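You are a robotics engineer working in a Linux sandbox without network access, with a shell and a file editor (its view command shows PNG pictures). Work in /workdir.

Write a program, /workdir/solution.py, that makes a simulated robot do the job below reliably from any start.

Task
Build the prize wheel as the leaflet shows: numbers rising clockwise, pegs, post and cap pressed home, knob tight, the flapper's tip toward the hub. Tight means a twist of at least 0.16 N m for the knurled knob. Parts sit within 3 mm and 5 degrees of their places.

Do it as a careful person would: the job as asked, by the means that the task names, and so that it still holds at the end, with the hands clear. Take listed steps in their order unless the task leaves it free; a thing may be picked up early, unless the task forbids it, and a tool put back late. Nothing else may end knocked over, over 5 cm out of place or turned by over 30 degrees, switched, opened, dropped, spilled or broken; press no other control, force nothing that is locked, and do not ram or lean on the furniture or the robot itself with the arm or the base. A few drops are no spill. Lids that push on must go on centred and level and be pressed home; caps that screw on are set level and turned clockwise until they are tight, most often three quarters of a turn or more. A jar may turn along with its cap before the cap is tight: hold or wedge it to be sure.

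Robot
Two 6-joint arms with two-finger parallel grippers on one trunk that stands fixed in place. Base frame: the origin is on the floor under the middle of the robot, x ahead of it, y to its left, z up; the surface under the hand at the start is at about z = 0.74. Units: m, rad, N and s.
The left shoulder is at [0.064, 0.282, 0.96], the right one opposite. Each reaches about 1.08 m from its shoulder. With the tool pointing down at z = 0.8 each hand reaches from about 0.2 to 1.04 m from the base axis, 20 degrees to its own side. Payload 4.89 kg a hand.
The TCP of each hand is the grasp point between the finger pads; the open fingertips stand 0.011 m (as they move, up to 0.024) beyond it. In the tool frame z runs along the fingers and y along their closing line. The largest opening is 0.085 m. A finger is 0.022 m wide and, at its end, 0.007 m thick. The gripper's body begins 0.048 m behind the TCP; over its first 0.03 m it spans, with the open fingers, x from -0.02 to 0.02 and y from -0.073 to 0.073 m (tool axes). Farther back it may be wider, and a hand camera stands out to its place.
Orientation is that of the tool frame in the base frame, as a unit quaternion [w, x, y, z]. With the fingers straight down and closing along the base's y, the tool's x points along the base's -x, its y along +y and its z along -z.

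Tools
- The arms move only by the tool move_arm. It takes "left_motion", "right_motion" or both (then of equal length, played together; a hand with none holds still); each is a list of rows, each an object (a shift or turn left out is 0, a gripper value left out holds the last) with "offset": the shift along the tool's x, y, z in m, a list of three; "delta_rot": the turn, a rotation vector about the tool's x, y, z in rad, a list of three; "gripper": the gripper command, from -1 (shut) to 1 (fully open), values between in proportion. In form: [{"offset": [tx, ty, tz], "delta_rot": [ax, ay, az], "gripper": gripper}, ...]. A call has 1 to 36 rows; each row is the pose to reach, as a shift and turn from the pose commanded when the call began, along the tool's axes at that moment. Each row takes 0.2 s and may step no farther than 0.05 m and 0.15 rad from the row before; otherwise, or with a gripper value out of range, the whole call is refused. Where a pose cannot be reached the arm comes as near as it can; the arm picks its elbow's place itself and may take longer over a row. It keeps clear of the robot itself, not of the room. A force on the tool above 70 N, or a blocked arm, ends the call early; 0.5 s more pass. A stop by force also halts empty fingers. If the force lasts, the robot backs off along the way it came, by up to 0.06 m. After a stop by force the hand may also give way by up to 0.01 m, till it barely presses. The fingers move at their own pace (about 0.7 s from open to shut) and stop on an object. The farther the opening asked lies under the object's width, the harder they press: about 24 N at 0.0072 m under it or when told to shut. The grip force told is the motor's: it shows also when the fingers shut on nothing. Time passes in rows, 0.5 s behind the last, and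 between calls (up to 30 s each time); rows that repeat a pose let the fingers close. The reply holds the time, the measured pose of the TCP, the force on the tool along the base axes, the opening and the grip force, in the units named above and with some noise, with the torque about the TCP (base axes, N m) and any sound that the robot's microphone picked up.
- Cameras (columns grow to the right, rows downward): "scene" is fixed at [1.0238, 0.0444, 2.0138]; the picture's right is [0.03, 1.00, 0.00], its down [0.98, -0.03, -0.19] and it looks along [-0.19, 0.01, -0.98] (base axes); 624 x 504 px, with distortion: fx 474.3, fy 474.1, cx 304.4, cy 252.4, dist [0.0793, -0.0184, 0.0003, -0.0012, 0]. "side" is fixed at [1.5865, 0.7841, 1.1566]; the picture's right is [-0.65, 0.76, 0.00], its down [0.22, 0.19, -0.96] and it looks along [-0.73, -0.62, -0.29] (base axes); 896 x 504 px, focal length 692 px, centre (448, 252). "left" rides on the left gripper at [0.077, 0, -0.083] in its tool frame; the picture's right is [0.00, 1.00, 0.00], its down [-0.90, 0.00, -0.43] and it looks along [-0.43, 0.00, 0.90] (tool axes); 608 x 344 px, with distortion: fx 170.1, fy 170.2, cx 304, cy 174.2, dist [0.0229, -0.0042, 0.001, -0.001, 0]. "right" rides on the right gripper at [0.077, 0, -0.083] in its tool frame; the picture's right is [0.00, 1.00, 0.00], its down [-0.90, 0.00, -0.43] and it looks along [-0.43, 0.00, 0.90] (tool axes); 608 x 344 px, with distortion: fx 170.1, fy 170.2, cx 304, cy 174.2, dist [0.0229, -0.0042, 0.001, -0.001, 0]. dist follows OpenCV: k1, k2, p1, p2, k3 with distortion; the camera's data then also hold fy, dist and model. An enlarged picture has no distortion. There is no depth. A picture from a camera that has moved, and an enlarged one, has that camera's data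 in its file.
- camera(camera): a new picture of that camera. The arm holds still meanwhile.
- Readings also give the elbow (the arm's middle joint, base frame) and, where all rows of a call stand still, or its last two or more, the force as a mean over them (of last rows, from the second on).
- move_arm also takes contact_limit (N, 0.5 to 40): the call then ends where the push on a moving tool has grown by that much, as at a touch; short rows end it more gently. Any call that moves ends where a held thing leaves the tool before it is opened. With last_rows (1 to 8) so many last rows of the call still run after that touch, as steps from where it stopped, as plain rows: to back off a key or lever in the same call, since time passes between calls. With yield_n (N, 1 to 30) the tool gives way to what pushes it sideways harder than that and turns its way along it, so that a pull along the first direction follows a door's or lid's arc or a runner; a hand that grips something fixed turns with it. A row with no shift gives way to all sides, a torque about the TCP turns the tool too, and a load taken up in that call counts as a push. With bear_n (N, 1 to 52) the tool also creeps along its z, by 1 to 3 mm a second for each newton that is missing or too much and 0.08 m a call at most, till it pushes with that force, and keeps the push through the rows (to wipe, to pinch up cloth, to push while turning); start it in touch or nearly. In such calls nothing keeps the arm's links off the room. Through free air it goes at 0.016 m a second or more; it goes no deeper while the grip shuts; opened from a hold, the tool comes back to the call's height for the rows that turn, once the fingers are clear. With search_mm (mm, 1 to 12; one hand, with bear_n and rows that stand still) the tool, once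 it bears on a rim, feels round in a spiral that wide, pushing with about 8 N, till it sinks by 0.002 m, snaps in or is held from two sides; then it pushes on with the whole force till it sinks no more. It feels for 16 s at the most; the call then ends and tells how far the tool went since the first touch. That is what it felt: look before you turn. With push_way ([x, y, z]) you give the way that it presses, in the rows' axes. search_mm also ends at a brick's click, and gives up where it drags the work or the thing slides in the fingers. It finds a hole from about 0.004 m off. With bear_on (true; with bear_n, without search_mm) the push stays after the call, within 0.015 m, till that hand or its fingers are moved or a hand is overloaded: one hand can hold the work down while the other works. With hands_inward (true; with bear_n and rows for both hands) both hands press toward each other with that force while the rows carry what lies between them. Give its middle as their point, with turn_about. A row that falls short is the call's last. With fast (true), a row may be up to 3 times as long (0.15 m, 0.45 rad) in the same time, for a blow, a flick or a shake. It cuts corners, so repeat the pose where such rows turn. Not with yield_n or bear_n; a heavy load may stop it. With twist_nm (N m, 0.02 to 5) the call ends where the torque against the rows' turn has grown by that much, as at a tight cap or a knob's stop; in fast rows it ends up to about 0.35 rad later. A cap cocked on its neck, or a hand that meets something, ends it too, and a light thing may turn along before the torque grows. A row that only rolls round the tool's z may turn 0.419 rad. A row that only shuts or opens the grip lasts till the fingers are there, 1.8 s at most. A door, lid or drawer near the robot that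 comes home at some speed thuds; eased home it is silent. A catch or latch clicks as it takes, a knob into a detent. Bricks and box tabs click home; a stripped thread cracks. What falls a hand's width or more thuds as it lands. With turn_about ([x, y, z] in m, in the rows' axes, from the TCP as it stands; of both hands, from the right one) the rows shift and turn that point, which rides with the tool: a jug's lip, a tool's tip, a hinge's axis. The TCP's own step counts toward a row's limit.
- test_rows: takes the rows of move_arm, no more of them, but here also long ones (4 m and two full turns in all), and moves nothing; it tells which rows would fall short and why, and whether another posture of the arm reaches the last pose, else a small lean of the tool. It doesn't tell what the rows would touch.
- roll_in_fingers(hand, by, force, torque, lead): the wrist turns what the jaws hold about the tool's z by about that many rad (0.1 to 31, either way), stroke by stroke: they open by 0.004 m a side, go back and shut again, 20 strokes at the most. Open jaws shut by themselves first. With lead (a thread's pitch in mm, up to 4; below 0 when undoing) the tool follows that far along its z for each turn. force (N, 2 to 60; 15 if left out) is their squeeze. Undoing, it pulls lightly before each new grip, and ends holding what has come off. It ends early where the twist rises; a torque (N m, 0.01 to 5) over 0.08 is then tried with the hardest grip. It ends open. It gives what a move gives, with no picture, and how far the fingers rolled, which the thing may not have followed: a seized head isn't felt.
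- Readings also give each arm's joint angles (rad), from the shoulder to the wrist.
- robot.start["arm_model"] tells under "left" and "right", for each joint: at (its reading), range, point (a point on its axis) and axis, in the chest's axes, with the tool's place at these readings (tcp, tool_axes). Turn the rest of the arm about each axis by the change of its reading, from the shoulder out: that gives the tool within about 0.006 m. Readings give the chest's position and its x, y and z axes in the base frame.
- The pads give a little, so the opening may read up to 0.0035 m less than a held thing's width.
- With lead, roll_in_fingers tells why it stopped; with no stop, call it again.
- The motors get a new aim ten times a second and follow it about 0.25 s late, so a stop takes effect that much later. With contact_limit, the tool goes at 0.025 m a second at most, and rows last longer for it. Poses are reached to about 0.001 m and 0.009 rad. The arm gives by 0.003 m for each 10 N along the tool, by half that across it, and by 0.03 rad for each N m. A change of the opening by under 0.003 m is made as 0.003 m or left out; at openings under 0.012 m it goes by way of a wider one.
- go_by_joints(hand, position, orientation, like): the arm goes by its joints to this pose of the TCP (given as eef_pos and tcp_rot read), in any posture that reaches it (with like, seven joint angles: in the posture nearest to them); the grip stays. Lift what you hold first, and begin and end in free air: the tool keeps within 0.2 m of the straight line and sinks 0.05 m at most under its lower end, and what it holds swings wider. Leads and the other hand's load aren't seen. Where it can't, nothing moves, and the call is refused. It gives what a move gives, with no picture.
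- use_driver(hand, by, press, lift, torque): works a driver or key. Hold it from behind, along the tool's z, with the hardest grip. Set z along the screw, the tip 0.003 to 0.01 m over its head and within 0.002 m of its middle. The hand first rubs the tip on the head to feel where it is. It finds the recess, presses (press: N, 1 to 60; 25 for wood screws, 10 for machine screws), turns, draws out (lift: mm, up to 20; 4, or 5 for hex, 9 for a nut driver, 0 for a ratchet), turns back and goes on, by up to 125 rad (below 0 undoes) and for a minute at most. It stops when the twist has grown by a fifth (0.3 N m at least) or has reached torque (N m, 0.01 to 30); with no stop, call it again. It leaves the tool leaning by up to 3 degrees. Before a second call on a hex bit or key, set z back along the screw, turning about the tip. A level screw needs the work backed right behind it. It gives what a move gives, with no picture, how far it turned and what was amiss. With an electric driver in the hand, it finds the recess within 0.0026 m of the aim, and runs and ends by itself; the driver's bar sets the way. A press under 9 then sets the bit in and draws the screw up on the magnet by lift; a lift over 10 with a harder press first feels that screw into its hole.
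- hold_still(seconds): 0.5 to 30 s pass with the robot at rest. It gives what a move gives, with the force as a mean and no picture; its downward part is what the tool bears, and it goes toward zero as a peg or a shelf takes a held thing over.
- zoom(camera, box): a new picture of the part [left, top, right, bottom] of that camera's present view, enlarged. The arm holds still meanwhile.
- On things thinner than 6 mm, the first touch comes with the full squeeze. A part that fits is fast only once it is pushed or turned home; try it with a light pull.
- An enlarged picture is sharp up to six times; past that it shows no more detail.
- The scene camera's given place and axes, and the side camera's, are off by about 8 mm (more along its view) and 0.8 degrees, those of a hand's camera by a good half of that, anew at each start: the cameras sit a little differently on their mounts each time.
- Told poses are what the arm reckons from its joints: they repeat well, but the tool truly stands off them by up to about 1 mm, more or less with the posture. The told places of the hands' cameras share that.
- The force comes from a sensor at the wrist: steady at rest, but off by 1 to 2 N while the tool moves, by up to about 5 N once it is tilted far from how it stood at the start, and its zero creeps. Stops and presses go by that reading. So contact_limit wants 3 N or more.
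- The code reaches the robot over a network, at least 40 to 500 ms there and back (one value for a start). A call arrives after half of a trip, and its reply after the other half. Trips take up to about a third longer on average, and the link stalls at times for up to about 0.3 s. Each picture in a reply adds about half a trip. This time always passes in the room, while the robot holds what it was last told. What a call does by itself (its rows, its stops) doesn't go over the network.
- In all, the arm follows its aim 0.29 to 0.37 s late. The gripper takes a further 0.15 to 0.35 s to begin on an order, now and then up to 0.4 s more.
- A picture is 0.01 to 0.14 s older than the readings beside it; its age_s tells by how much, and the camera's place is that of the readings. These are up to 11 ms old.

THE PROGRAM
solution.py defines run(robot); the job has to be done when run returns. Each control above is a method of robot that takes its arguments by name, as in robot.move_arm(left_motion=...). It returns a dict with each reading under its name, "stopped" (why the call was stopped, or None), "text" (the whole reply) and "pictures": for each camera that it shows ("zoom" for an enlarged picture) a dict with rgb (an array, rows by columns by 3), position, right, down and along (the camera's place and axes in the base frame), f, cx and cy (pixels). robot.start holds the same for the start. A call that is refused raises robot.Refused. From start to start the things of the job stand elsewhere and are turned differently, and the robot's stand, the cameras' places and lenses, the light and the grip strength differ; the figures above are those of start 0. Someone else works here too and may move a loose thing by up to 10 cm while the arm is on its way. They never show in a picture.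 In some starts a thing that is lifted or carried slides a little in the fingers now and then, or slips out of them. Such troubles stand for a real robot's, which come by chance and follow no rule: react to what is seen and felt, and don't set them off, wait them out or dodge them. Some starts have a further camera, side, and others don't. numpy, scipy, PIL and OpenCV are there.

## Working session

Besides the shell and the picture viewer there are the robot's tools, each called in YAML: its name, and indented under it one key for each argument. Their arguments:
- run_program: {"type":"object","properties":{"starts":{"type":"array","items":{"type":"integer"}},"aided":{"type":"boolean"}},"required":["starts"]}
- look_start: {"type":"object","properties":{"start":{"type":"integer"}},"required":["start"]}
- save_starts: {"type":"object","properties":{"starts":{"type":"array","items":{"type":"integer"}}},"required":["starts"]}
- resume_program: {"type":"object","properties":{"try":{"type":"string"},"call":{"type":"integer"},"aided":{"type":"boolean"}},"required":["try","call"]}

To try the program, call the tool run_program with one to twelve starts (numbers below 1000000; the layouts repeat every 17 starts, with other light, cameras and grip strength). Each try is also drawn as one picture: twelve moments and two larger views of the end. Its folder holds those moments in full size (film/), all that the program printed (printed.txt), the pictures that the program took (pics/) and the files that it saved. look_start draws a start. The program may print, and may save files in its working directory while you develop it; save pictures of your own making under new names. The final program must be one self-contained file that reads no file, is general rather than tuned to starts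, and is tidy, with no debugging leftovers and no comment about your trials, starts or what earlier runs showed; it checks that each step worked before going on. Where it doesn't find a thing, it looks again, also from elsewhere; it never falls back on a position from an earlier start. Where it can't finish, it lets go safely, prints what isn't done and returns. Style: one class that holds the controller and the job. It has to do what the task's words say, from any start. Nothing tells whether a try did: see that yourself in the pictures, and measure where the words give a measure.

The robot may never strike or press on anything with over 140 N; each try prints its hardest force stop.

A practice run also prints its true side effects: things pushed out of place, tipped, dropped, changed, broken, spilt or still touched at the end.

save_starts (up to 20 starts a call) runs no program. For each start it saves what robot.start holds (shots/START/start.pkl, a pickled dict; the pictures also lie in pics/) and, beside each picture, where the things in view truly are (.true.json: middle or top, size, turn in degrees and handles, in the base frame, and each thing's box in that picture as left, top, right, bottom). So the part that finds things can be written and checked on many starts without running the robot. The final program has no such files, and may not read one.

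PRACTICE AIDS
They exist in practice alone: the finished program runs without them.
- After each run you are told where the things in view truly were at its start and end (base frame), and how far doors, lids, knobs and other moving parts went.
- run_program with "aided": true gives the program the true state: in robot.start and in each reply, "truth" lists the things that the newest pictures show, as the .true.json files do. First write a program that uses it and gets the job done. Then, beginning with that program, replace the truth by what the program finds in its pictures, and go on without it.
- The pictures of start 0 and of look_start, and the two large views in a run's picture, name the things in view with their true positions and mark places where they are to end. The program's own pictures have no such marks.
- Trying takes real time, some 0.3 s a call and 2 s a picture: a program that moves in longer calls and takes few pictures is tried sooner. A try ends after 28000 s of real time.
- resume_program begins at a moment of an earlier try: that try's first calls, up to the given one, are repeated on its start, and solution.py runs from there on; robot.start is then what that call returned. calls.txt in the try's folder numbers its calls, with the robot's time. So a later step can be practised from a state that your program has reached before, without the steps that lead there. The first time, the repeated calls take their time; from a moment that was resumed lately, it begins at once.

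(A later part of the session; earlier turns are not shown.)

```bash
cd /workdir && cat src/f_find.py src/g_plan.py
```

```text
    # ------------------------------------------------------------ finding things on the table

    def chart(self, views):
        """The table from above: each cell's colour against that of the bare table around it."""
        cells = np.c_[grid(*map(np.arange, CHART_SIZE)) * CELL + CHART_CORNER, np.full(np.prod(CHART_SIZE), CHART_LEVEL)]
        total = np.zeros((*CHART_SIZE, 4), np.float32)
        for view in views:
            pixels = self.project(view, cells).reshape(*CHART_SIZE, 2).astype(np.float32)
            weight = np.clip(np.minimum(pixels, view.size - 1 - pixels).min(-1), 0, 99).astype(np.float32)
            weight *= (view.f / norm(cells - view.pose[:3, 3]).reshape(CHART_SIZE) * MM) ** 4
            weight[self.shadow(view.arms, view.pose[:3, 3], 3)] = 0
            total += np.dstack([cv2.remap(view.rgb, pixels, None, cv2.INTER_LINEAR), weight > 0]) * weight[..., None]
        shown = total[..., 3] > 0
        light = np.log(np.maximum(total[..., :3], 1e-15) / np.maximum(total[..., 3:], 1e-12)) / GAMMA
        smooth = cv2.GaussianBlur(light, (0, 0), 0.8)
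        slope = np.hypot(cv2.Sobel(smooth, -1, 1, 0), cv2.Sobel(smooth, -1, 0, 1)).max(-1) / 8
        flat = cv2.morphologyEx(np.uint8(shown & (slope < 0.02)), cv2.MORPH_OPEN, np.ones((5, 5), np.uint8))
        limits = self.table if self.table is not None else self.extent(self.largest(flat))
        top = ((cells[:, :2] >= limits[0]) & (cells[:, :2] < limits[1])).all(1).reshape(CHART_SIZE)
        bare = self.largest(flat & top)
        known = np.dstack([light, np.ones(CHART_SIZE, np.float32)]) * bare[..., None] + (0, 0, 0, 1e-9)
        around = cv2.GaussianBlur(known, (0, 0), 6) + 0.02 * cv2.GaussianBlur(known, (0, 0), 20) \
            + 1e-4 * known.mean((0, 1))
        return Record(tones=(light - around[..., :3] / around[..., 3:]) @ TONE_PLANES.T, free=top & shown,
                      views=views, limits=limits)

    @staticmethod
    def extent(bare):
        """The near and far corners of the table top."""
        limits = [np.flatnonzero(count >= 0.4 * count.max())[[0, -1]] for count in
                  (np.ptp(np.where(bare, k, k[bare].mean()), axis=1 - a) * (bare.mean(1 - a) > 0.1)
                   for a, k in enumerate(np.indices(CHART_SIZE)[::-1]))]
        return np.array(limits).T * CELL + CHART_CORNER

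    @staticmethod
    def largest(mask):
        _, labels, sizes, _ = cv2.connectedComponentsWithStats(np.uint8(mask), connectivity=4)
        return labels == 1 + np.r_[sizes[1:, cv2.CC_STAT_AREA], 0].argmax()

    @staticmethod
    def shadow(solids, eye, border=0):
        """The chart's cells that the solids cover, as seen from the eye."""
        mask = np.zeros(CHART_SIZE, np.uint8)
        for s in solids:
            rays = s.corners - eye
            flat = eye[:2] + rays[:, :2] * (eye[2] - CHART_LEVEL) / np.maximum(-rays[:, 2:], 0.01)
            cells = np.int32(np.round(8 * (flat - CHART_CORNER)[:, ::-1] / CELL))
            cv2.fillConvexPoly(mask, cv2.convexHull(np.ascontiguousarray(cells)), 1, shift=3)
        return cv2.dilate(mask, np.ones((2 * border + 1,) * 2, np.uint8)) > 0

    @staticmethod
    def likeness(tones, colour):
        middle, spread = COLOURS[colour]
        return np.float32(1 / (1 + (((tones - middle) / spread) ** 2).sum(-1) ** 2))

    def spots(self, chart, sort):
        """The free places whose colours best fill the sort's outline and end there: poses and merits."""
        like = self.likeness(chart.tones, sort.colour) * chart.free
        solids = placed(sort.body.solids, sort.rest)
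        half = int(sort.radius / CELL) + 6
        patch = cv2.boxFilter(like, -1, (half, half))
        rows, columns = np.nonzero(patch >= 0.2 * patch.max())
        first = np.maximum([rows.min() - half, columns.min() - half], 0)
        like, taken = (np.float32(a[first[0]:rows.max() + half, first[1]:columns.max() + half]) for a in (like, ~chart.free))
        best, angles = np.zeros_like(like), np.zeros_like(like)
        for spin in spins(sort.turns):
            inside = np.zeros((2 * half + 1,) * 2, np.uint8)
            for s in placed(solids, spin):
                cells = np.int32(np.round(8 * (s.corners[:, 1::-1] / CELL + half)))
                cv2.fillConvexPoly(inside, cv2.convexHull(np.ascontiguousarray(cells)), 1, shift=3)
            border = cv2.dilate(inside, np.ones((7, 7), np.uint8)) - inside
            kernel = np.float32(inside / inside.sum() - 0.7 * border / border.sum())
            merit = cv2.filter2D(like, -1, kernel, borderType=cv2.BORDER_CONSTANT) \
                - cv2.filter2D(taken, -1, np.float32(0.3 * border / border.sum()))
            angles[merit > best], best = heading(spin), np.maximum(merit, best)
        found = []
        while len(found) < (8 if sort.turns == 1 else 3) and best.max() > 0.12:
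            _, merit, _, cell = cv2.minMaxLoc(best)
            place = shift(*(CHART_CORNER + (first + cell[::-1]) * CELL), TABLE)
            found.append((place @ turn(z=angles[cell[::-1]]) @ sort.rest, merit))
            cv2.circle(best, cell, half - 3, 0, -1)
        return found

    def spot_leaflet(self, chart):
        """The leaflet's foot is the straight edge that its bluish paper turns toward the base."""
        paper = np.uint8((chart.tones[..., 1:].sum(-1) < -0.06) & chart.free)
        for change, size in ((cv2.MORPH_OPEN, 2), (cv2.MORPH_CLOSE, 5)):
            paper = cv2.morphologyEx(paper, change, np.ones((size, size), np.uint8))
        outline = cv2.findContours(np.uint8(self.largest(paper)), cv2.RETR_EXTERNAL, cv2.CHAIN_APPROX_NONE)[0]
        points = np.vstack(outline or [np.zeros((1, 1, 2))])[:, 0, ::-1] * CELL + CHART_CORNER
        facing = np.arctan2(*(self.things["base"].T[:2, 3] - points.mean(0))[::-1])
        lines = []
        for angle in facing + span(40 * DEG, 0.5 * DEG):
            ahead = points @ polar(1, angle)
            lines += [(angle, points[np.abs(ahead - level) < 3 * MM]) for level in ahead.max() - np.arange(40) * CELL]
        angle, foot = max(lines, key=lambda line: len(line[1]))
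        middle = np.percentile(foot, (2, 98), axis=0).mean(0)
        return shift(*middle, TABLE) @ turn(z=angle) @ LEAN, len(foot) * CELL / 0.42

    def best_view(self, views, T, radius):
        """The most enlarged view that shows this much around T, else the one that shows the most."""
        def worth(view):
            pixel, scale = self.project(view, T[:3, 3]), view.f / norm(T[:3, 3] - view.pose[:3, 3])
            room = np.minimum(pixel, view.size - pixel).min() / scale
            return min(room, radius), round(np.log(scale), 1), room
        return max(views, key=worth)

    def find(self, chart, name, ghosts):
        """Looks for a thing in the free part of the chart, but not at the ghosts. Returns its pose, or None."""
        sort = KINDS[name]
        guesses = [self.spot_leaflet(chart)] if name == "leaflet" else self.spots(chart, sort)
        if name == "post" and "rack" in self.things:
            guesses = [(self.things["rack"].T @ shift(end * POST_IN_RACK * MM, 0, 15 * MM), 0.6) for end in (-1, 1)]
        if name in PEGS:
            guesses += [(T @ shift(z=40 * MM) @ turn(x=np.pi), merit) for T, merit in guesses]
        fits = [(1.35 + 0.35 * min(17 * MM / sort.radius, 1), None)]  # shadows pass for small things more easily
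        for T, merit in guesses:
            view = self.best_view(chart.views, T, min(sort.radius, 0.22))
            view.screens = self.solids(without=[name])
            slide = np.clip(0.15 * sort.radius, 3 * MM, 9 * MM)
            T, support = self.match(view, sort.body, T, slide, 0 if sort.turns == 1 else 2.5 / sort.turns)
            support += self.contrast(view, sort.body, T)
            self.note("find", name, merit, support, T)
            if all(norm(ghost - T[:3, 3]) > 6 * MM for ghost in ghosts):
                fits.append((support + 0.5 * merit, T))
        return max(fits, key=lambda fit: fit[0])[1]

    def chart_things(self, views, names, ghosts=()):
        """Finds the named things, the large ones first, beside all others. Returns the chart."""
        chart = self.chart(views)
        for name in names:
            self.things.pop(name, None)
        for name in [None] + [name for name in KINDS if name in names]:
            T = name and self.find(chart, name, ghosts)
            if T is not None:
                self.set_thing(name, T)
            for eye in {tuple(view.pose[:3, 3]) for view in views}:
                chart.free &= ~self.shadow(self.solids(), np.array(eye), 1)
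        return chart

    # ------------------------------------------------------------ planning

    def seats(self, name):
        """The poses, in the frame of the thing that takes it, in which the part may be fitted."""
        host, seats = SEATS[name]
        if name in SEGMENTS[1:]:
            first = self.things[SEGMENTS[0]].seat
            seats = np.array([turn(z=-60 * DEG * SEGMENTS.index(name)) @ first])
        for peg in PEGS if name in PEGS else ():
            if self.fitted(peg):
                seats = seats[norm(seats[:, :3, 3] - self.things[peg].seat[:3, 3]) > 20 * MM]
        return host, seats

    def hold_costs(self, name, poses, solids, wanted=True):
        """For each hand, grasp and pose of the part, the effort of holding it there."""
        holds = KINDS[name].holds
        costs = np.full((2, len(holds), len(poses)), np.inf)
        for k, hand in enumerate(HANDS):
            for width in {hold.span for hold in holds}:
                chosen = np.flatnonzero(np.broadcast_to(wanted, costs.shape[:2])[k] & [hold.span == width for hold in holds])
                if len(chosen):
                    tools = np.vstack([poses @ holds[g].tool for g in chosen])
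                    costs[k, chosen] = self.effort(hand, tools, width + 6 * MM, solids).reshape(len(chosen), -1)
        return costs

    def takes(self, name, T, solids):
        """The alike poses of a part that rests at T, and the effort of taking it by each hand and grasp."""
        sort = KINDS[name]
        poses = T @ ROUND if sort.turns == 1 else T[None]
        extra = [abs(hold.tilt) / (45 * DEG) * (0.1 if name in PEGS else 0.9) + hold.rough for hold in sort.holds]
        return poses, self.hold_costs(name, poses, solids) + np.c_[extra]

    @staticmethod
    def fit_holds(name):
        """Which grasps will do for fitting a part. A leaning hand has to see the part from its side."""
        tools = np.array([hold.tool for hold in KINDS[name].holds])
        lean = np.arccos(-tools[:, 2, 2].clip(-1, 1))
        fine = np.array([not hold.rough for hold in KINDS[name].holds])
        return fine & ((lean < 25 * DEG) | ((lean < 66 * DEG) & (tools[:, 2, 0] < 0)))

    def finishes(self, name, wanted):
        """For each hand and grasp the least effort of fitting the part, its seat, and by how much the
        wheel has to be turned first."""
        host, seats = self.seats(name)
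        wanted = wanted & self.fit_holds(name)
        start = self.things[host].T
        best = Record(cost=np.full(wanted.shape, np.inf), seat=np.zeros((*wanted.shape, 4, 4)), turn=np.zeros(wanted.shape))
        period = 360 if name in SEGMENTS[1:] or (name in PEGS and len(seats) < len(SEATS[name][1])) else 60
        for angle in wrap(np.arange(0, period if host == "wheel" else 1, 30) * DEG, period * DEG):
            self.move_thing(host, start @ turn(z=angle))
            costs = self.hold_costs(name, self.things[host].T @ seats, self.solids([name]), wanted)
            least = costs.min(2) + (angle != 0) * (TURN_COST + 0.1 * abs(angle))
            better = least < best.cost
            best.cost[better], best.seat[better], best.turn[better] = least[better], seats[costs.argmin(2)][better], angle
            if best.cost.min() < TURN_COST:
                break
        self.move_thing(host, start)
        return best

    def free_spots(self, name):
        """Places on the table, handy for either arm or both, where the part is in nothing's way."""
        spots = grid(*[np.arange(low + 0.08, high - 0.08, 0.02) for low, high in self.table.T])
        centres = np.c_[spots, np.full(len(spots), TABLE + 8 * MM)]
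        solids = self.solids([name]) + placed(BUILT, self.things["base"].T)
        spare = gaps(solids, centres, np.full(len(spots), KINDS[name].radius), 0.06)
        remote = 0.3 * norm(spots - self.things["base"].T[:2, 3])
        awkward = np.array([np.abs(norm(spots - (SHOULDER * MIRROR[hand])[:2]) - 0.58) for hand in HANDS])
        chosen = []
        for demerit in np.repeat([awkward.max(0), *awkward], 4, 0):
            merit = np.where(spare > 15 * MM, 3 * spare - demerit - remote, -np.inf)
            for spot in chosen:
                merit[norm(spots - spot) < 0.07] = -np.inf
            if np.isfinite(merit.max()):
                chosen.append(spots[merit.argmax()])
        return chosen

    def plan(self, name, aside=False):
        """The part's next move: into its seat, else to a place from where it can get there. None if no
        hand can get at it."""
        sort, solids = KINDS[name], self.solids([name])
        poses, take = self.takes(name, self.things[name].T, solids)
        first = take.min(2)

        def move(costs, **rest):
            k, g = np.unravel_index(costs.argmin(), costs.shape)
            return Record(name=name, hand=HANDS[k], hold=sort.holds[g], part=poses[take[k, g].argmin()],
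                          cost=costs[k, g], **{key: value[k, g] for key, value in rest.items()})

        best = self.plan_drag(name) if first.min() > DRAG_COST and name not in ("post", "cap") else Record(cost=np.inf)
        if np.isfinite(first.min()):
            last = np.where([self.fit_holds(name)] * 2, 0, np.inf)
            if not aside:
                end = self.finishes(name, np.isfinite(first))
                best = min(best, move(first + end.cost, seat=end.seat, turn=end.turn), key=lambda move: move.cost)
                if best.cost < STAGE_COST + first.min() + 0.5:
                    return best
                last = self.finishes(name, np.ones(first.shape, bool)).cost
            handy = np.isfinite(first) & (first.argsort(1).argsort(1) < 10)
            for spot in self.free_spots(name):
                poses_there = shift(*spot, TABLE) @ spins(12) @ sort.rest
                there = self.hold_costs(name, poses_there, solids, handy | np.isfinite(last))
                onward = (there + last[..., None]).min((0, 1))
                costs = first[..., None] + there + (onward.min() if sort.turns == 1 else onward) + STAGE_COST
                if costs.min() < best.cost:
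                    best = move(costs.min(2), place=poses_there[costs.argmin(2)])
        return best if np.isfinite(best.cost) else None

    def drag_tips(self, name):
        """Poses of the shut hand with its fingertips on a part's top, and how ill each suits a pull."""
        corners = carry(self.things[name].T, KINDS[name].corners)
        face = corners[corners[:, 2] > corners[:, 2].max() - 0.5 * MM]
        middle, height = (face.min(0) + face.max(0)) / 2, face[0, 2] - TABLE
        outward = face[np.unique((face[:, :2] @ polar(1, np.arange(8) * 45 * DEG).T).argmax(0))] - middle
        offsets = np.vstack([np.zeros(3), 0.8 * outward if KINDS[name].radius > 2 * height else np.zeros((0, 3))])
        tips = [(shift(*middle + offset) @ ROUND @ DOWN @ turn(y=tilt) @ shift(PAD_HALF * np.sign(tilt), 0, -fingertip(0)),
                 np.full(len(ROUND), 40 * norm(offset) + 0.3 * abs(tilt)))
                for offset in offsets for tilt in np.outer((-1, 1), (0, 25, 36, 47, 56)).ravel()[1:] * DEG]
        return map(np.concatenate, zip(*tips))

    def plan_drag(self, name):
        """How a fingertip can pull a part over the table to where a hand can take it, or nearer to that.
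        A peg would roll, so it is only pulled along its length."""
        sort, T, solids = KINDS[name], self.things[name].T, self.solids([name])
        tips, demerits = self.drag_tips(name)
        options = [(cost, hand, k) for hand in HANDS for cost, k in
                   sorted(zip(self.effort(hand, tips, 0, solids) + demerits, range(len(tips))))[:6] if np.isfinite(cost)]
        rim = carry(T, sort.body.edges[::len(sort.body.edges) // 40 + 1, :3])
        angles = heading(T @ inverse(sort.rest)) + np.arange(0, 360, 180 if name in PEGS else 15) * DEG
        best = Record(cost=np.inf)
        for length, angle in grid((0.025, 0.045, 0.07, 0.1, 0.14, 0.18), angles) if options else ():
            steps = np.array([shift(*polar(share * length, angle)) for share in np.linspace(0, 1, 13)[1:]])
            there = steps[-1] @ T
            swept = np.vstack([carry(step, rim) for step in steps])
            room = gaps(solids, swept, np.zeros(len(swept)), 12 * MM).reshape(len(steps), -1).min(1)
            inside = (there[:2, 3] > self.table[0] + 0.06).all() and (there[:2, 3] < self.table[1] - 0.06).all()
            if not inside or (room < np.minimum(room[0], 6 * MM)).any() or room[0] < 0:
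                continue
            far = min(norm(there[:2, 3] - (SHOULDER * MIRROR[hand])[:2]) for hand in HANDS)
            cost = DRAG_COST + 6 * length + min(self.takes(name, there, solids)[1].min(), 20 * max(far, 0.8))
            for start, hand, k in options:
                if cost + start < best.cost:
                    total = cost + max(start, self.effort(hand, steps[2::3] @ tips[k], 0, solids).max())
                    if total < best.cost:
                        best = Record(name=name, hand=hand, tool=tips[k], step=steps[-1], cost=total)
        return best

    def in_the_way(self):
        """The loose parts that would be hard to take once the wheel is on the base."""
        wheel = placed(BUILT, self.things["base"].T)
        names, order = [], [name for name in sum(STEPS[2:], []) if name in self.things]
        for k, name in enumerate(order):
            T = self.things[name].T
            if gaps(wheel, T[None, :3, 3], np.array([KINDS[name].radius]), 1.0)[0] < 0.1 and name != "post":
                others = self.solids(["wheel", *order[:k + 1]])
                before, after = (self.takes(name, T, solids)[1].min() for solids in (others, others + wheel))
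                if after > min(before + 0.7 + 0.4 * self.doubt, DRAG_COST + GRAZE_COST):
                    names.append(name)
        return names

    def neighbours(self, name):
        """The loose parts next to a part, the nearest first."""
        centre = carry(self.things[name].T, KINDS[name].corners.mean(0))[None]
        apart = {other: gaps(self.things[other].solids, centre, np.array([KINDS[name].radius]), 1.0)[0]
                 for other in SEATS if other in self.things and other != name and not self.fitted(other)}
        return sorted((other for other in apart if apart[other] < 40 * MM), key=apart.get)

    def choose(self, names):
        """The next move toward fitting the easiest of some alike parts."""
        for name in self.in_the_way() if names == ["wheel"] else ():
            move = self.plan(name, aside=True)
            if move:
                return move
        moves = [move for move in map(self.plan, names) if move]
        if moves:
            return min(moves, key=lambda move: move.cost)
        for other in sum(map(self.neighbours, names), []):
            move = self.plan(other, aside=True)
            if move:
                return move
        raise Trouble(f"no hand can take the {names[0]}")
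```

```bash
cd /workdir && cat src/h_eye.py
```

```text
    # ------------------------------------------------------------ looking

    def snap(self, camera, box=None):
        reply = self.call("zoom", camera=camera, box=[float(b) for b in box]) if box else self.call("camera", camera=camera)
        view = self.view_of(reply["pictures"]["zoom" if box else camera])
        view.pose = view.told @ self.trim[camera]
        for hand in HANDS:
            view.arms += placed(fingers(self.width(hand)) if hand == camera else HAND, self.tool(hand))
        return view

    def look(self, camera, centre, radius):
        """An enlarged view of what lies within a radius of a point."""
        lens = self.lens[camera]
        lens.pose = (self.tool(camera) @ self.mount[camera] if camera in HANDS else lens.told) @ self.trim[camera]
        around = self.project(lens, centre + radius * bevels(1))
        share = np.clip((np.ptp(around, axis=0) / lens.size).max(), 1 / 6, 1)
        corner = np.clip((around.min(0) + around.max(0) - share * lens.size) / 2, 0, (1 - share) * lens.size)
        return self.snap(camera, [*corner, *(corner + share * lens.size)])

    def overview(self, camera):
        """A camera's whole view and enlarged parts of it."""
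        size = self.lens[camera].size
        return [self.snap(camera)] + [self.snap(camera, [*corner * size, *(corner + 0.4) * size])
                                      for corner in grid((0, 0.3, 0.6), (0, 0.3, 0.6))]

    def adjust(self, camera, views, found, spread):
        """Trims a camera so that all its views show the base at one pose. found: where each shows it now."""
        start, trim, amounts = self.things["base"].T, self.trim[camera], np.zeros(12)
        for reach in (30, 6, 4, 3, 2, 2):
            T, fits = nudged(start, (amounts * spread)[:6]), []
            for view, guess in zip(views, found or [T] * len(views)):
                rows, miss, weight = self.edge_rows(view, BASE, guess, 3 if found else reach)
                axes, lever = view.pose[:3, :3], guess[:3, 3] - view.pose[:3, 3]
                by_camera = -np.c_[rows[:, :3] @ axes, (rows[:, 3:] + np.cross(lever, rows[:, :3])) @ axes]
                fits.append((np.c_[rows, by_camera] * spread, miss + rows @ twist_between(T, guess), weight * 0.3))
            rows, miss, weight = map(np.concatenate, zip(*fits))
            amounts += self.robust_step(rows, miss, weight, amounts, reach)
            self.trim[camera], found = trim @ nudged(np.eye(4), (amounts * spread)[6:]), None
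            for view in views:
                view.pose = view.told @ self.trim[camera]
        self.set_thing("base", nudged(start, (amounts * spread)[:6]))
        support = np.mean((weight > 0) & (np.abs(miss) < 1.5)) if len(miss) else 0
        self.note("adjust", camera, support, twist_between(np.eye(4), self.trim[camera]) / MM, self.things["base"].T[:3, 3])
        if support < 0.4:
            raise Trouble(f"the {camera} camera doesn't show the base clearly")

    def vantages(self, hand, centre, distance, room):
        """Roomy poses of the tool from which its camera sees a point, the easiest first."""
        tools = np.array([shift(*centre) @ turn(z=yaw) @ DOWN @ turn(x=side) @ turn(y=tilt) @ shift(-0.03, 0, -distance)
                          for yaw, side, tilt in grid(np.arange(0, 360, 20), (-15, 0, 15), (-25, -12, 0, 15)) * DEG])
        joints = self.joints_for(hand, tools)
        free = self.room(hand, tools, hand_spheres(OPEN), self.solids(), 2 * room).min(1) > room
        cost = np.abs(joints[:, 5]) + np.abs(joints[:, 3:5] - (0, np.pi / 2)).sum(1)
        able = np.flatnonzero(free & self.in_range(joints) & (joints[:, 2] > 0.4) & (np.abs(joints[:, 5]) < 2))
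        return tools[able[cost[able].argsort()]]

    def calibrate(self, hand):
        """Finds how the hand's camera truly sits, from unlike views of the base."""
        tools = self.vantages(hand, self.things["base"].T[:3, 3] + 20 * MM * UP, 0.16, 40 * MM)
        if not len(tools):
            raise Trouble(f"the {hand} hand can't look at the base")
        chosen = [0]
        for _ in range(3):
            chosen.append(np.min([norm(rotvec(inverse(tools[k]) @ tools) * (2, 2, 1)) for k in chosen], 0).argmax())
        views, found = [], []
        for k in sorted(chosen, key=lambda k: self.joints_for(hand, tools[k])[5]):
            self.travel(hand, tools[k], OPEN)
            T = self.things["base"].T
            view = self.look(hand, carry(T, np.array([25, 0, 20]) * MM), 0.13)
            view.screens = self.solids(["base"])
            T = self.match(view, BASE, T, 15 * MM if views else 45 * MM, 0.1, 12)[0]
            T, support = self.refine([view], BASE, T, np.diag([8 * MM] * 3 + [0.02] * 3), (8, 6, 4, 3, 2))
            self.note("calibrate", hand, support, T[:3, 3])
            if support > 0.4:
                views.append(view)
                found.append(T)
                self.set_thing("base", shift(*T[:2, 3], TABLE) @ turn(z=heading(T)))
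        if len(views) < 3:
            raise Trouble(f"the {hand} camera doesn't find the base")
        self.adjust(hand, views, found, np.array([0.02, 0.02, 0, 0, 0, 0.1] + [5 * MM] * 3 + [0.01] * 3))

    def get_bearings(self):
        """Charts the table and brings all cameras into agreement about the base."""
        self.trim = dict.fromkeys(self.lens, np.eye(4))
        self.park()
        self.chart_things(self.overview("scene"), list(KINDS))
        for hand in HANDS:
            if "base" not in self.things:
                self.chart_things(self.overview(hand), self.missing(KINDS))
        if "base" not in self.things:
            raise Trouble("the base isn't to be seen")
        seen = self.things["base"].T
        for hand in HANDS:
            self.calibrate(hand)
        self.park()
        close = self.look("scene", carry(seen, np.array([25, 0, 20]) * MM), 0.13)
        close.screens = self.solids(["base"])
        seen = self.match(close, BASE, seen, 25 * MM, 0.1, 12)[0]
        seen = self.refine([close], BASE, seen, np.diag([0.01, 0.01, 0.03, 0, 0, 0.05]), (8, 6, 4, 3, 2))[0]
        self.adjust("scene", [close], [seen], np.array([0] * 6 + [8 * MM, 8 * MM, 25 * MM] + [0.015] * 3))
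        self.table = self.chart_things(self.overview("scene"), [name for name in KINDS if name != "base"]).limits
        self.seek()

    def missing(self, names):
        return [name for name in names if name not in self.things]

    def survey(self):
        """Finds the work and all loose parts anew."""
        self.park()
        self.find_work()
        if "leaflet" in self.things:
            self.locate(self.look("scene", self.middle("leaflet"), 0.3), "leaflet", 15 * MM)
        self.chart_things(self.overview("scene"), [name for name in ("rack", *SEATS) if not self.fitted(name)], self.ghosts)
        self.seek()

    def find_work(self):
        """Follows the base, with all that is on it, if it has been pushed away."""
        top = "wheel" if self.fitted("wheel") else "base"
        T = self.things[top].T
        view = self.look("scene", T[:3, 3], 0.24)
        view.screens = self.solids([top])
        found, support = self.match(view, KINDS[top].body, T, 0.11, steps=25)
        self.note("work", top, support, found)
        if support > 0.5 and norm((found - T)[:2, 3]) > 5 * MM:
            self.set_thing("base", shift(*(found - T)[:2, 3]) @ self.things["base"].T)
            view.screens = self.solids(["base"])
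            self.set_thing("base", self.match(view, BASE, self.things["base"].T, 3 * MM, np.pi)[0])

    def look_down(self, centre, distance):
        """Brings the handier hand's camera over a point. Returns the hand, or None if none gets there."""
        for hand in sorted(HANDS, key=lambda hand: norm(self.tool(hand)[:3, 3] - centre)):
            tools = self.vantages(hand, centre, distance, 25 * MM)
            if len(tools):
                self.travel(hand, tools[self.chance.integers(min(len(tools), 1 + 8 * self.doubt))], OPEN)
                return hand
        return None

    def seek(self):
        """Looks for missing things with the hand cameras: from afar, from around the base, and in their seats."""
        base = self.things["base"].T
        for spot in (*HANDS, *carry(base, np.c_[polar(0.2, np.arange(4) * 90 * DEG), np.zeros(4)])):
            if self.missing(KINDS):
                self.note("seek", self.missing(KINDS), spot)
                hand = spot if isinstance(spot, str) else self.look_down(spot, 0.2)
                if hand:
                    self.chart_things(self.overview(hand), self.missing(KINDS))
        for name in self.missing(self.due()):
            host, seats = self.seats(name)
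            for seat in seats[::len(ROUND) if len(seats) >= len(ROUND) else 1]:
                hand = name not in self.things and self.look_down((self.things[host].T @ seat)[:3, 3], 0.12)
                if hand:
                    self.measure_seat(hand, name)
                    self.set_thing(name, self.things[host].T @ seat, seat)
                    if not self.sighted(hand, name, 0.65):
                        self.forget(name)

    def locate(self, view, name, slide):
        """Measures a thing that stands near its recorded pose. Returns whether the view shows it there."""
        sort, T = KINDS[name], self.things[name].T
        view.screens = self.solids([name])
        guesses = [T]
        if name in PEGS and not self.fitted(name):
            middle = shift(*carry(T, np.array([0, 0, 20 * MM])))
            guesses = middle @ spins(4) @ inverse(middle) @ T
        swing = 0 if sort.turns == 1 or name == "rack" else 2.5 / sort.turns
        T, support = self.best_fit(view, sort.body, [self.match(view, sort.body, guess, slide, swing) for guess in guesses])
        if name == "wheel":
            T = self.wheel_turn(view, T)
        self.note("locate", name, support, T, view)
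        if support > 0.55:
            self.move_thing(name, T)
        return support > 0.55

    def wheel_turn(self, view, T):
        """The wheel's pose, turned so that ribs, segments and holes lie as the view shows them."""
        riders = [name for name in SEGMENTS + PEGS if self.fitted(name)]
        view.screens = self.solids(["wheel", *riders])
        face = joined(RIBS, MOUTHS, *[moved(KINDS[name].body, self.things[name].seat) for name in riders])
        spin = np.diag([0.5 * MM, 0.5 * MM, 0, 0, 0, 0.02])
        for _ in range(2):
            T = self.sweep(view, face, T, grid(*[[0]] * 5, span(30 * DEG, 0.5 * DEG)), 1.5)[0]
            T = T @ turn(z=self.sectors_off(view, T) * 60 * DEG)
        T = self.refine([view], face, T, spin, (4, 3, 2))[0]
        return self.refine([view], shape([WHEEL.edges, MOUTHS.edges], WHEEL.cones, WHEEL.solids + face.solids), T, spin, (4, 3, 2))[0]

    def sectors_off(self, view, T):
        """By how many sectors the wheel is turned against T, as the segments' colours tell."""
        if not self.fitted(SEGMENTS[0]):
            return 0
        first = self.things[SEGMENTS[0]].seat @ shift(z=11 * MM)
        spots = np.array([carry(T @ spin @ first, grid((-18, 0, 18), (-18, 18), [0]) * MM) for spin in spins(6)])
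        pixels = self.project(view, spots)
        shown = (pixels > 0).all(-1) & (pixels < view.size).all(-1)
        shown &= ~hidden(view.arms + view.screens, spots.reshape(-1, 3), view.pose[:3, 3]).reshape(shown.shape)
        if shown.any(1).sum() < 3:
            return 0
        hues = (np.log(self.sample(view.rgb, pixels)) @ TONE_PLANES.T)[shown][:, 1:] / GAMMA
        colours = np.array([COLOURS[KINDS[name if self.fitted(name) else "wheel"].colour][0][1:] for name in SEGMENTS])
        misses = [hues - colours[(k - np.nonzero(shown)[0]) % 6] for k in range(6)]
        return int(np.argmin([norm(miss - np.median(miss, 0)).mean() + 0.04 * (k > 0) for k, miss in enumerate(misses)]))

    def middle(self, name):
        return carry(self.things[name].T, KINDS[name].corners.mean(0))

    def measure(self, hand, name):
        """Measures a loose part and the things next to it."""
        sort, centre = KINDS[name], self.middle(name)
        view = self.look(hand, centre, sort.radius + 25 * MM)
        if not self.locate(view, name, 14 * MM):
            self.ghosts.append(self.things[name].T[:3, 3])
            raise Trouble(f"the {name} isn't where it was")
        for other, thing in list(self.things.items()):
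            near = gaps(thing.solids, centre[None], np.array([sort.radius]), 1.0)[0] < 25 * MM
            if near and other != name and thing.seat is None and other not in ("base", "leaflet", "post"):
                self.locate(view, other, 7 * MM)

    def measure_work(self, hand):
        """Measures where the base stands and how the wheel is turned on it."""
        base, top = self.things["base"].T, "wheel" if self.fitted("wheel") else "base"
        if not self.locate(self.look(hand, carry(base, np.array([20, 0, 30]) * MM), 0.125), top, 8 * MM):
            raise Trouble(f"the {top} isn't where it was")
        T = self.things[top].T
        off = (T - base)[:2, 3]
        if top == "wheel" and norm(off) > WHEEL_PLAY:
            self.set_thing("base", shift(*off - WHEEL_PLAY * unit(off)) @ base)
            self.move_thing("wheel", T)

    def measure_seat(self, hand, name):
        """Measures the place that a part goes to. The held wheel hides its own."""
        if name != "wheel":
            self.measure_work(hand)
        if name == "post":
            base, arm = self.things["base"].T, shift(SOCKET * MM)
            self.locate(self.look(hand, carry(base @ arm, 15 * MM * UP), 35 * MM), "base", 4 * MM)
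            socket = (self.things["base"].T @ arm)[:3, 3]
            self.set_thing("base", shift(*socket) @ turn(z=np.arctan2(*(socket - base[:3, 3])[1::-1])) @ inverse(arm))
        elif SEATS[name][0] == "post":
            self.locate(self.look(hand, self.middle("post"), 40 * MM), "post", 3 * MM)

    def fit_load(self, view, tool):
        """The held part's pose. It may have slid or swung between the pads since it was last seen."""
        body, T = KINDS[self.held.name].body, tool @ self.held.grip
        axes, pivot = tool[:3, :3].T, carry(tool, np.array([0, 0, fingertip(self.held.width) - 5 * MM]))
        moves = np.block([[axes, 0 * axes], [np.cross(axes, T[:3, 3] - pivot), axes]])
        blur = max(0.6 * MM * view.f / norm(pivot - view.pose[:3, 3]), 1.5)
        if self.held.name == "flapper":  # it is held by its round boss
            T = self.sweep(view, body, T, np.outer(span(0.4, 0.02), np.r_[0, 0, 0, T[:3, 2]]), 2 * blur)[0]
        fits = [(doubt, *self.refine([view], body, guess, moves * freedom)) for doubt, twists, freedom in SLIPS
                for guess in self.sweep(view, body, T, twists @ moves, blur)]
        vague = min(20 * MM / KINDS[self.held.name].radius, 1)  # a small part shows less of how it leans
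        return max(fits, key=lambda fit: fit[2] - vague * fit[0] - 15 * norm((fit[1] - T)[:3, 3]))[1:]

    def measure_load(self):
        """Measures how the held part sits in the fingers."""
        hand, name = self.held.hand, self.held.name
        tool = self.tool(hand)
        view = self.look(hand, self.middle(name), 0.7 * KINDS[name].radius + 14 * MM)
        T, support = self.fit_load(view, tool)
        self.note("load", name, support, T, view, twist_between(self.held.grip, inverse(tool) @ T) / MM)
        if support < 0.6:
            raise Trouble(f"the {name} doesn't sit in the fingers as it should")
        self.held.grip = inverse(tool) @ T
        self.set_thing(name, T)

    def sighted(self, hand, name, least):
        """Looks whether a part lies at its seat. A segment that lies awry there counts as loose again."""
        sort, T = KINDS[name], self.things[name].T
        view = self.look(hand, self.middle(name), sort.radius + 14 * MM)
        view.screens = self.solids([name])
        if name == "flapper":
            found, support = self.match(view, sort.body, T, 2 * MM, np.pi, 2)
        elif FITTINGS[name].home is None:
            found, support = self.match(view, sort.body, T, 6 * MM, 0.1 * (name in SEGMENTS))
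        else:
            aside = span(2 * MM, 1 * MM)
            shifts = grid(aside, aside, np.arange(0, FITTINGS[name].entry, 0.5 * MM), [0], [0], [0])
            freedom = np.diag([1 * MM] * 3 + [0.03, 0.03, 0])
            found, support = self.best_fit(view, sort.body, [self.refine([view], sort.body, guess, freedom, (8, 6, 4, 3, 2))
                                                             for guess in self.sweep(view, sort.body, T, shifts, 3.0)])
        off = twist_between(T, found)
        self.note("inspect", name, support, found, view, twist_between(np.eye(4), inverse(T) @ found) / MM)
        if support > least and name == "flapper":
            self.move_thing(name, T @ turn(z=off[5]))
        elif support > least and name in SEGMENTS and (norm(off[:2]) > 2 * MM or abs(off[5]) > 2.5 * DEG):
            self.set_thing(name, found)
        return support > least

    def review(self, names):
        """Takes a clear look at fitted parts. Those that aren't there count as missing."""
        hand = self.look_down(np.mean([self.middle(name) for name in names], 0), 0.12)
        if hand:
            self.measure_work(hand)
        for name in names:
            if not hand or not self.sighted(hand, name, 0.5):
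                self.forget(name)

    def inspect(self, hand, name):
        """Makes sure that a part that was let go is at its seat."""
        self.measure_work(hand)
        if name != "wheel" and not self.sighted(hand, name, 0.6):
            self.review([name])
        if name not in self.things:
            raise Trouble(f"the {name} isn't in its seat")
```

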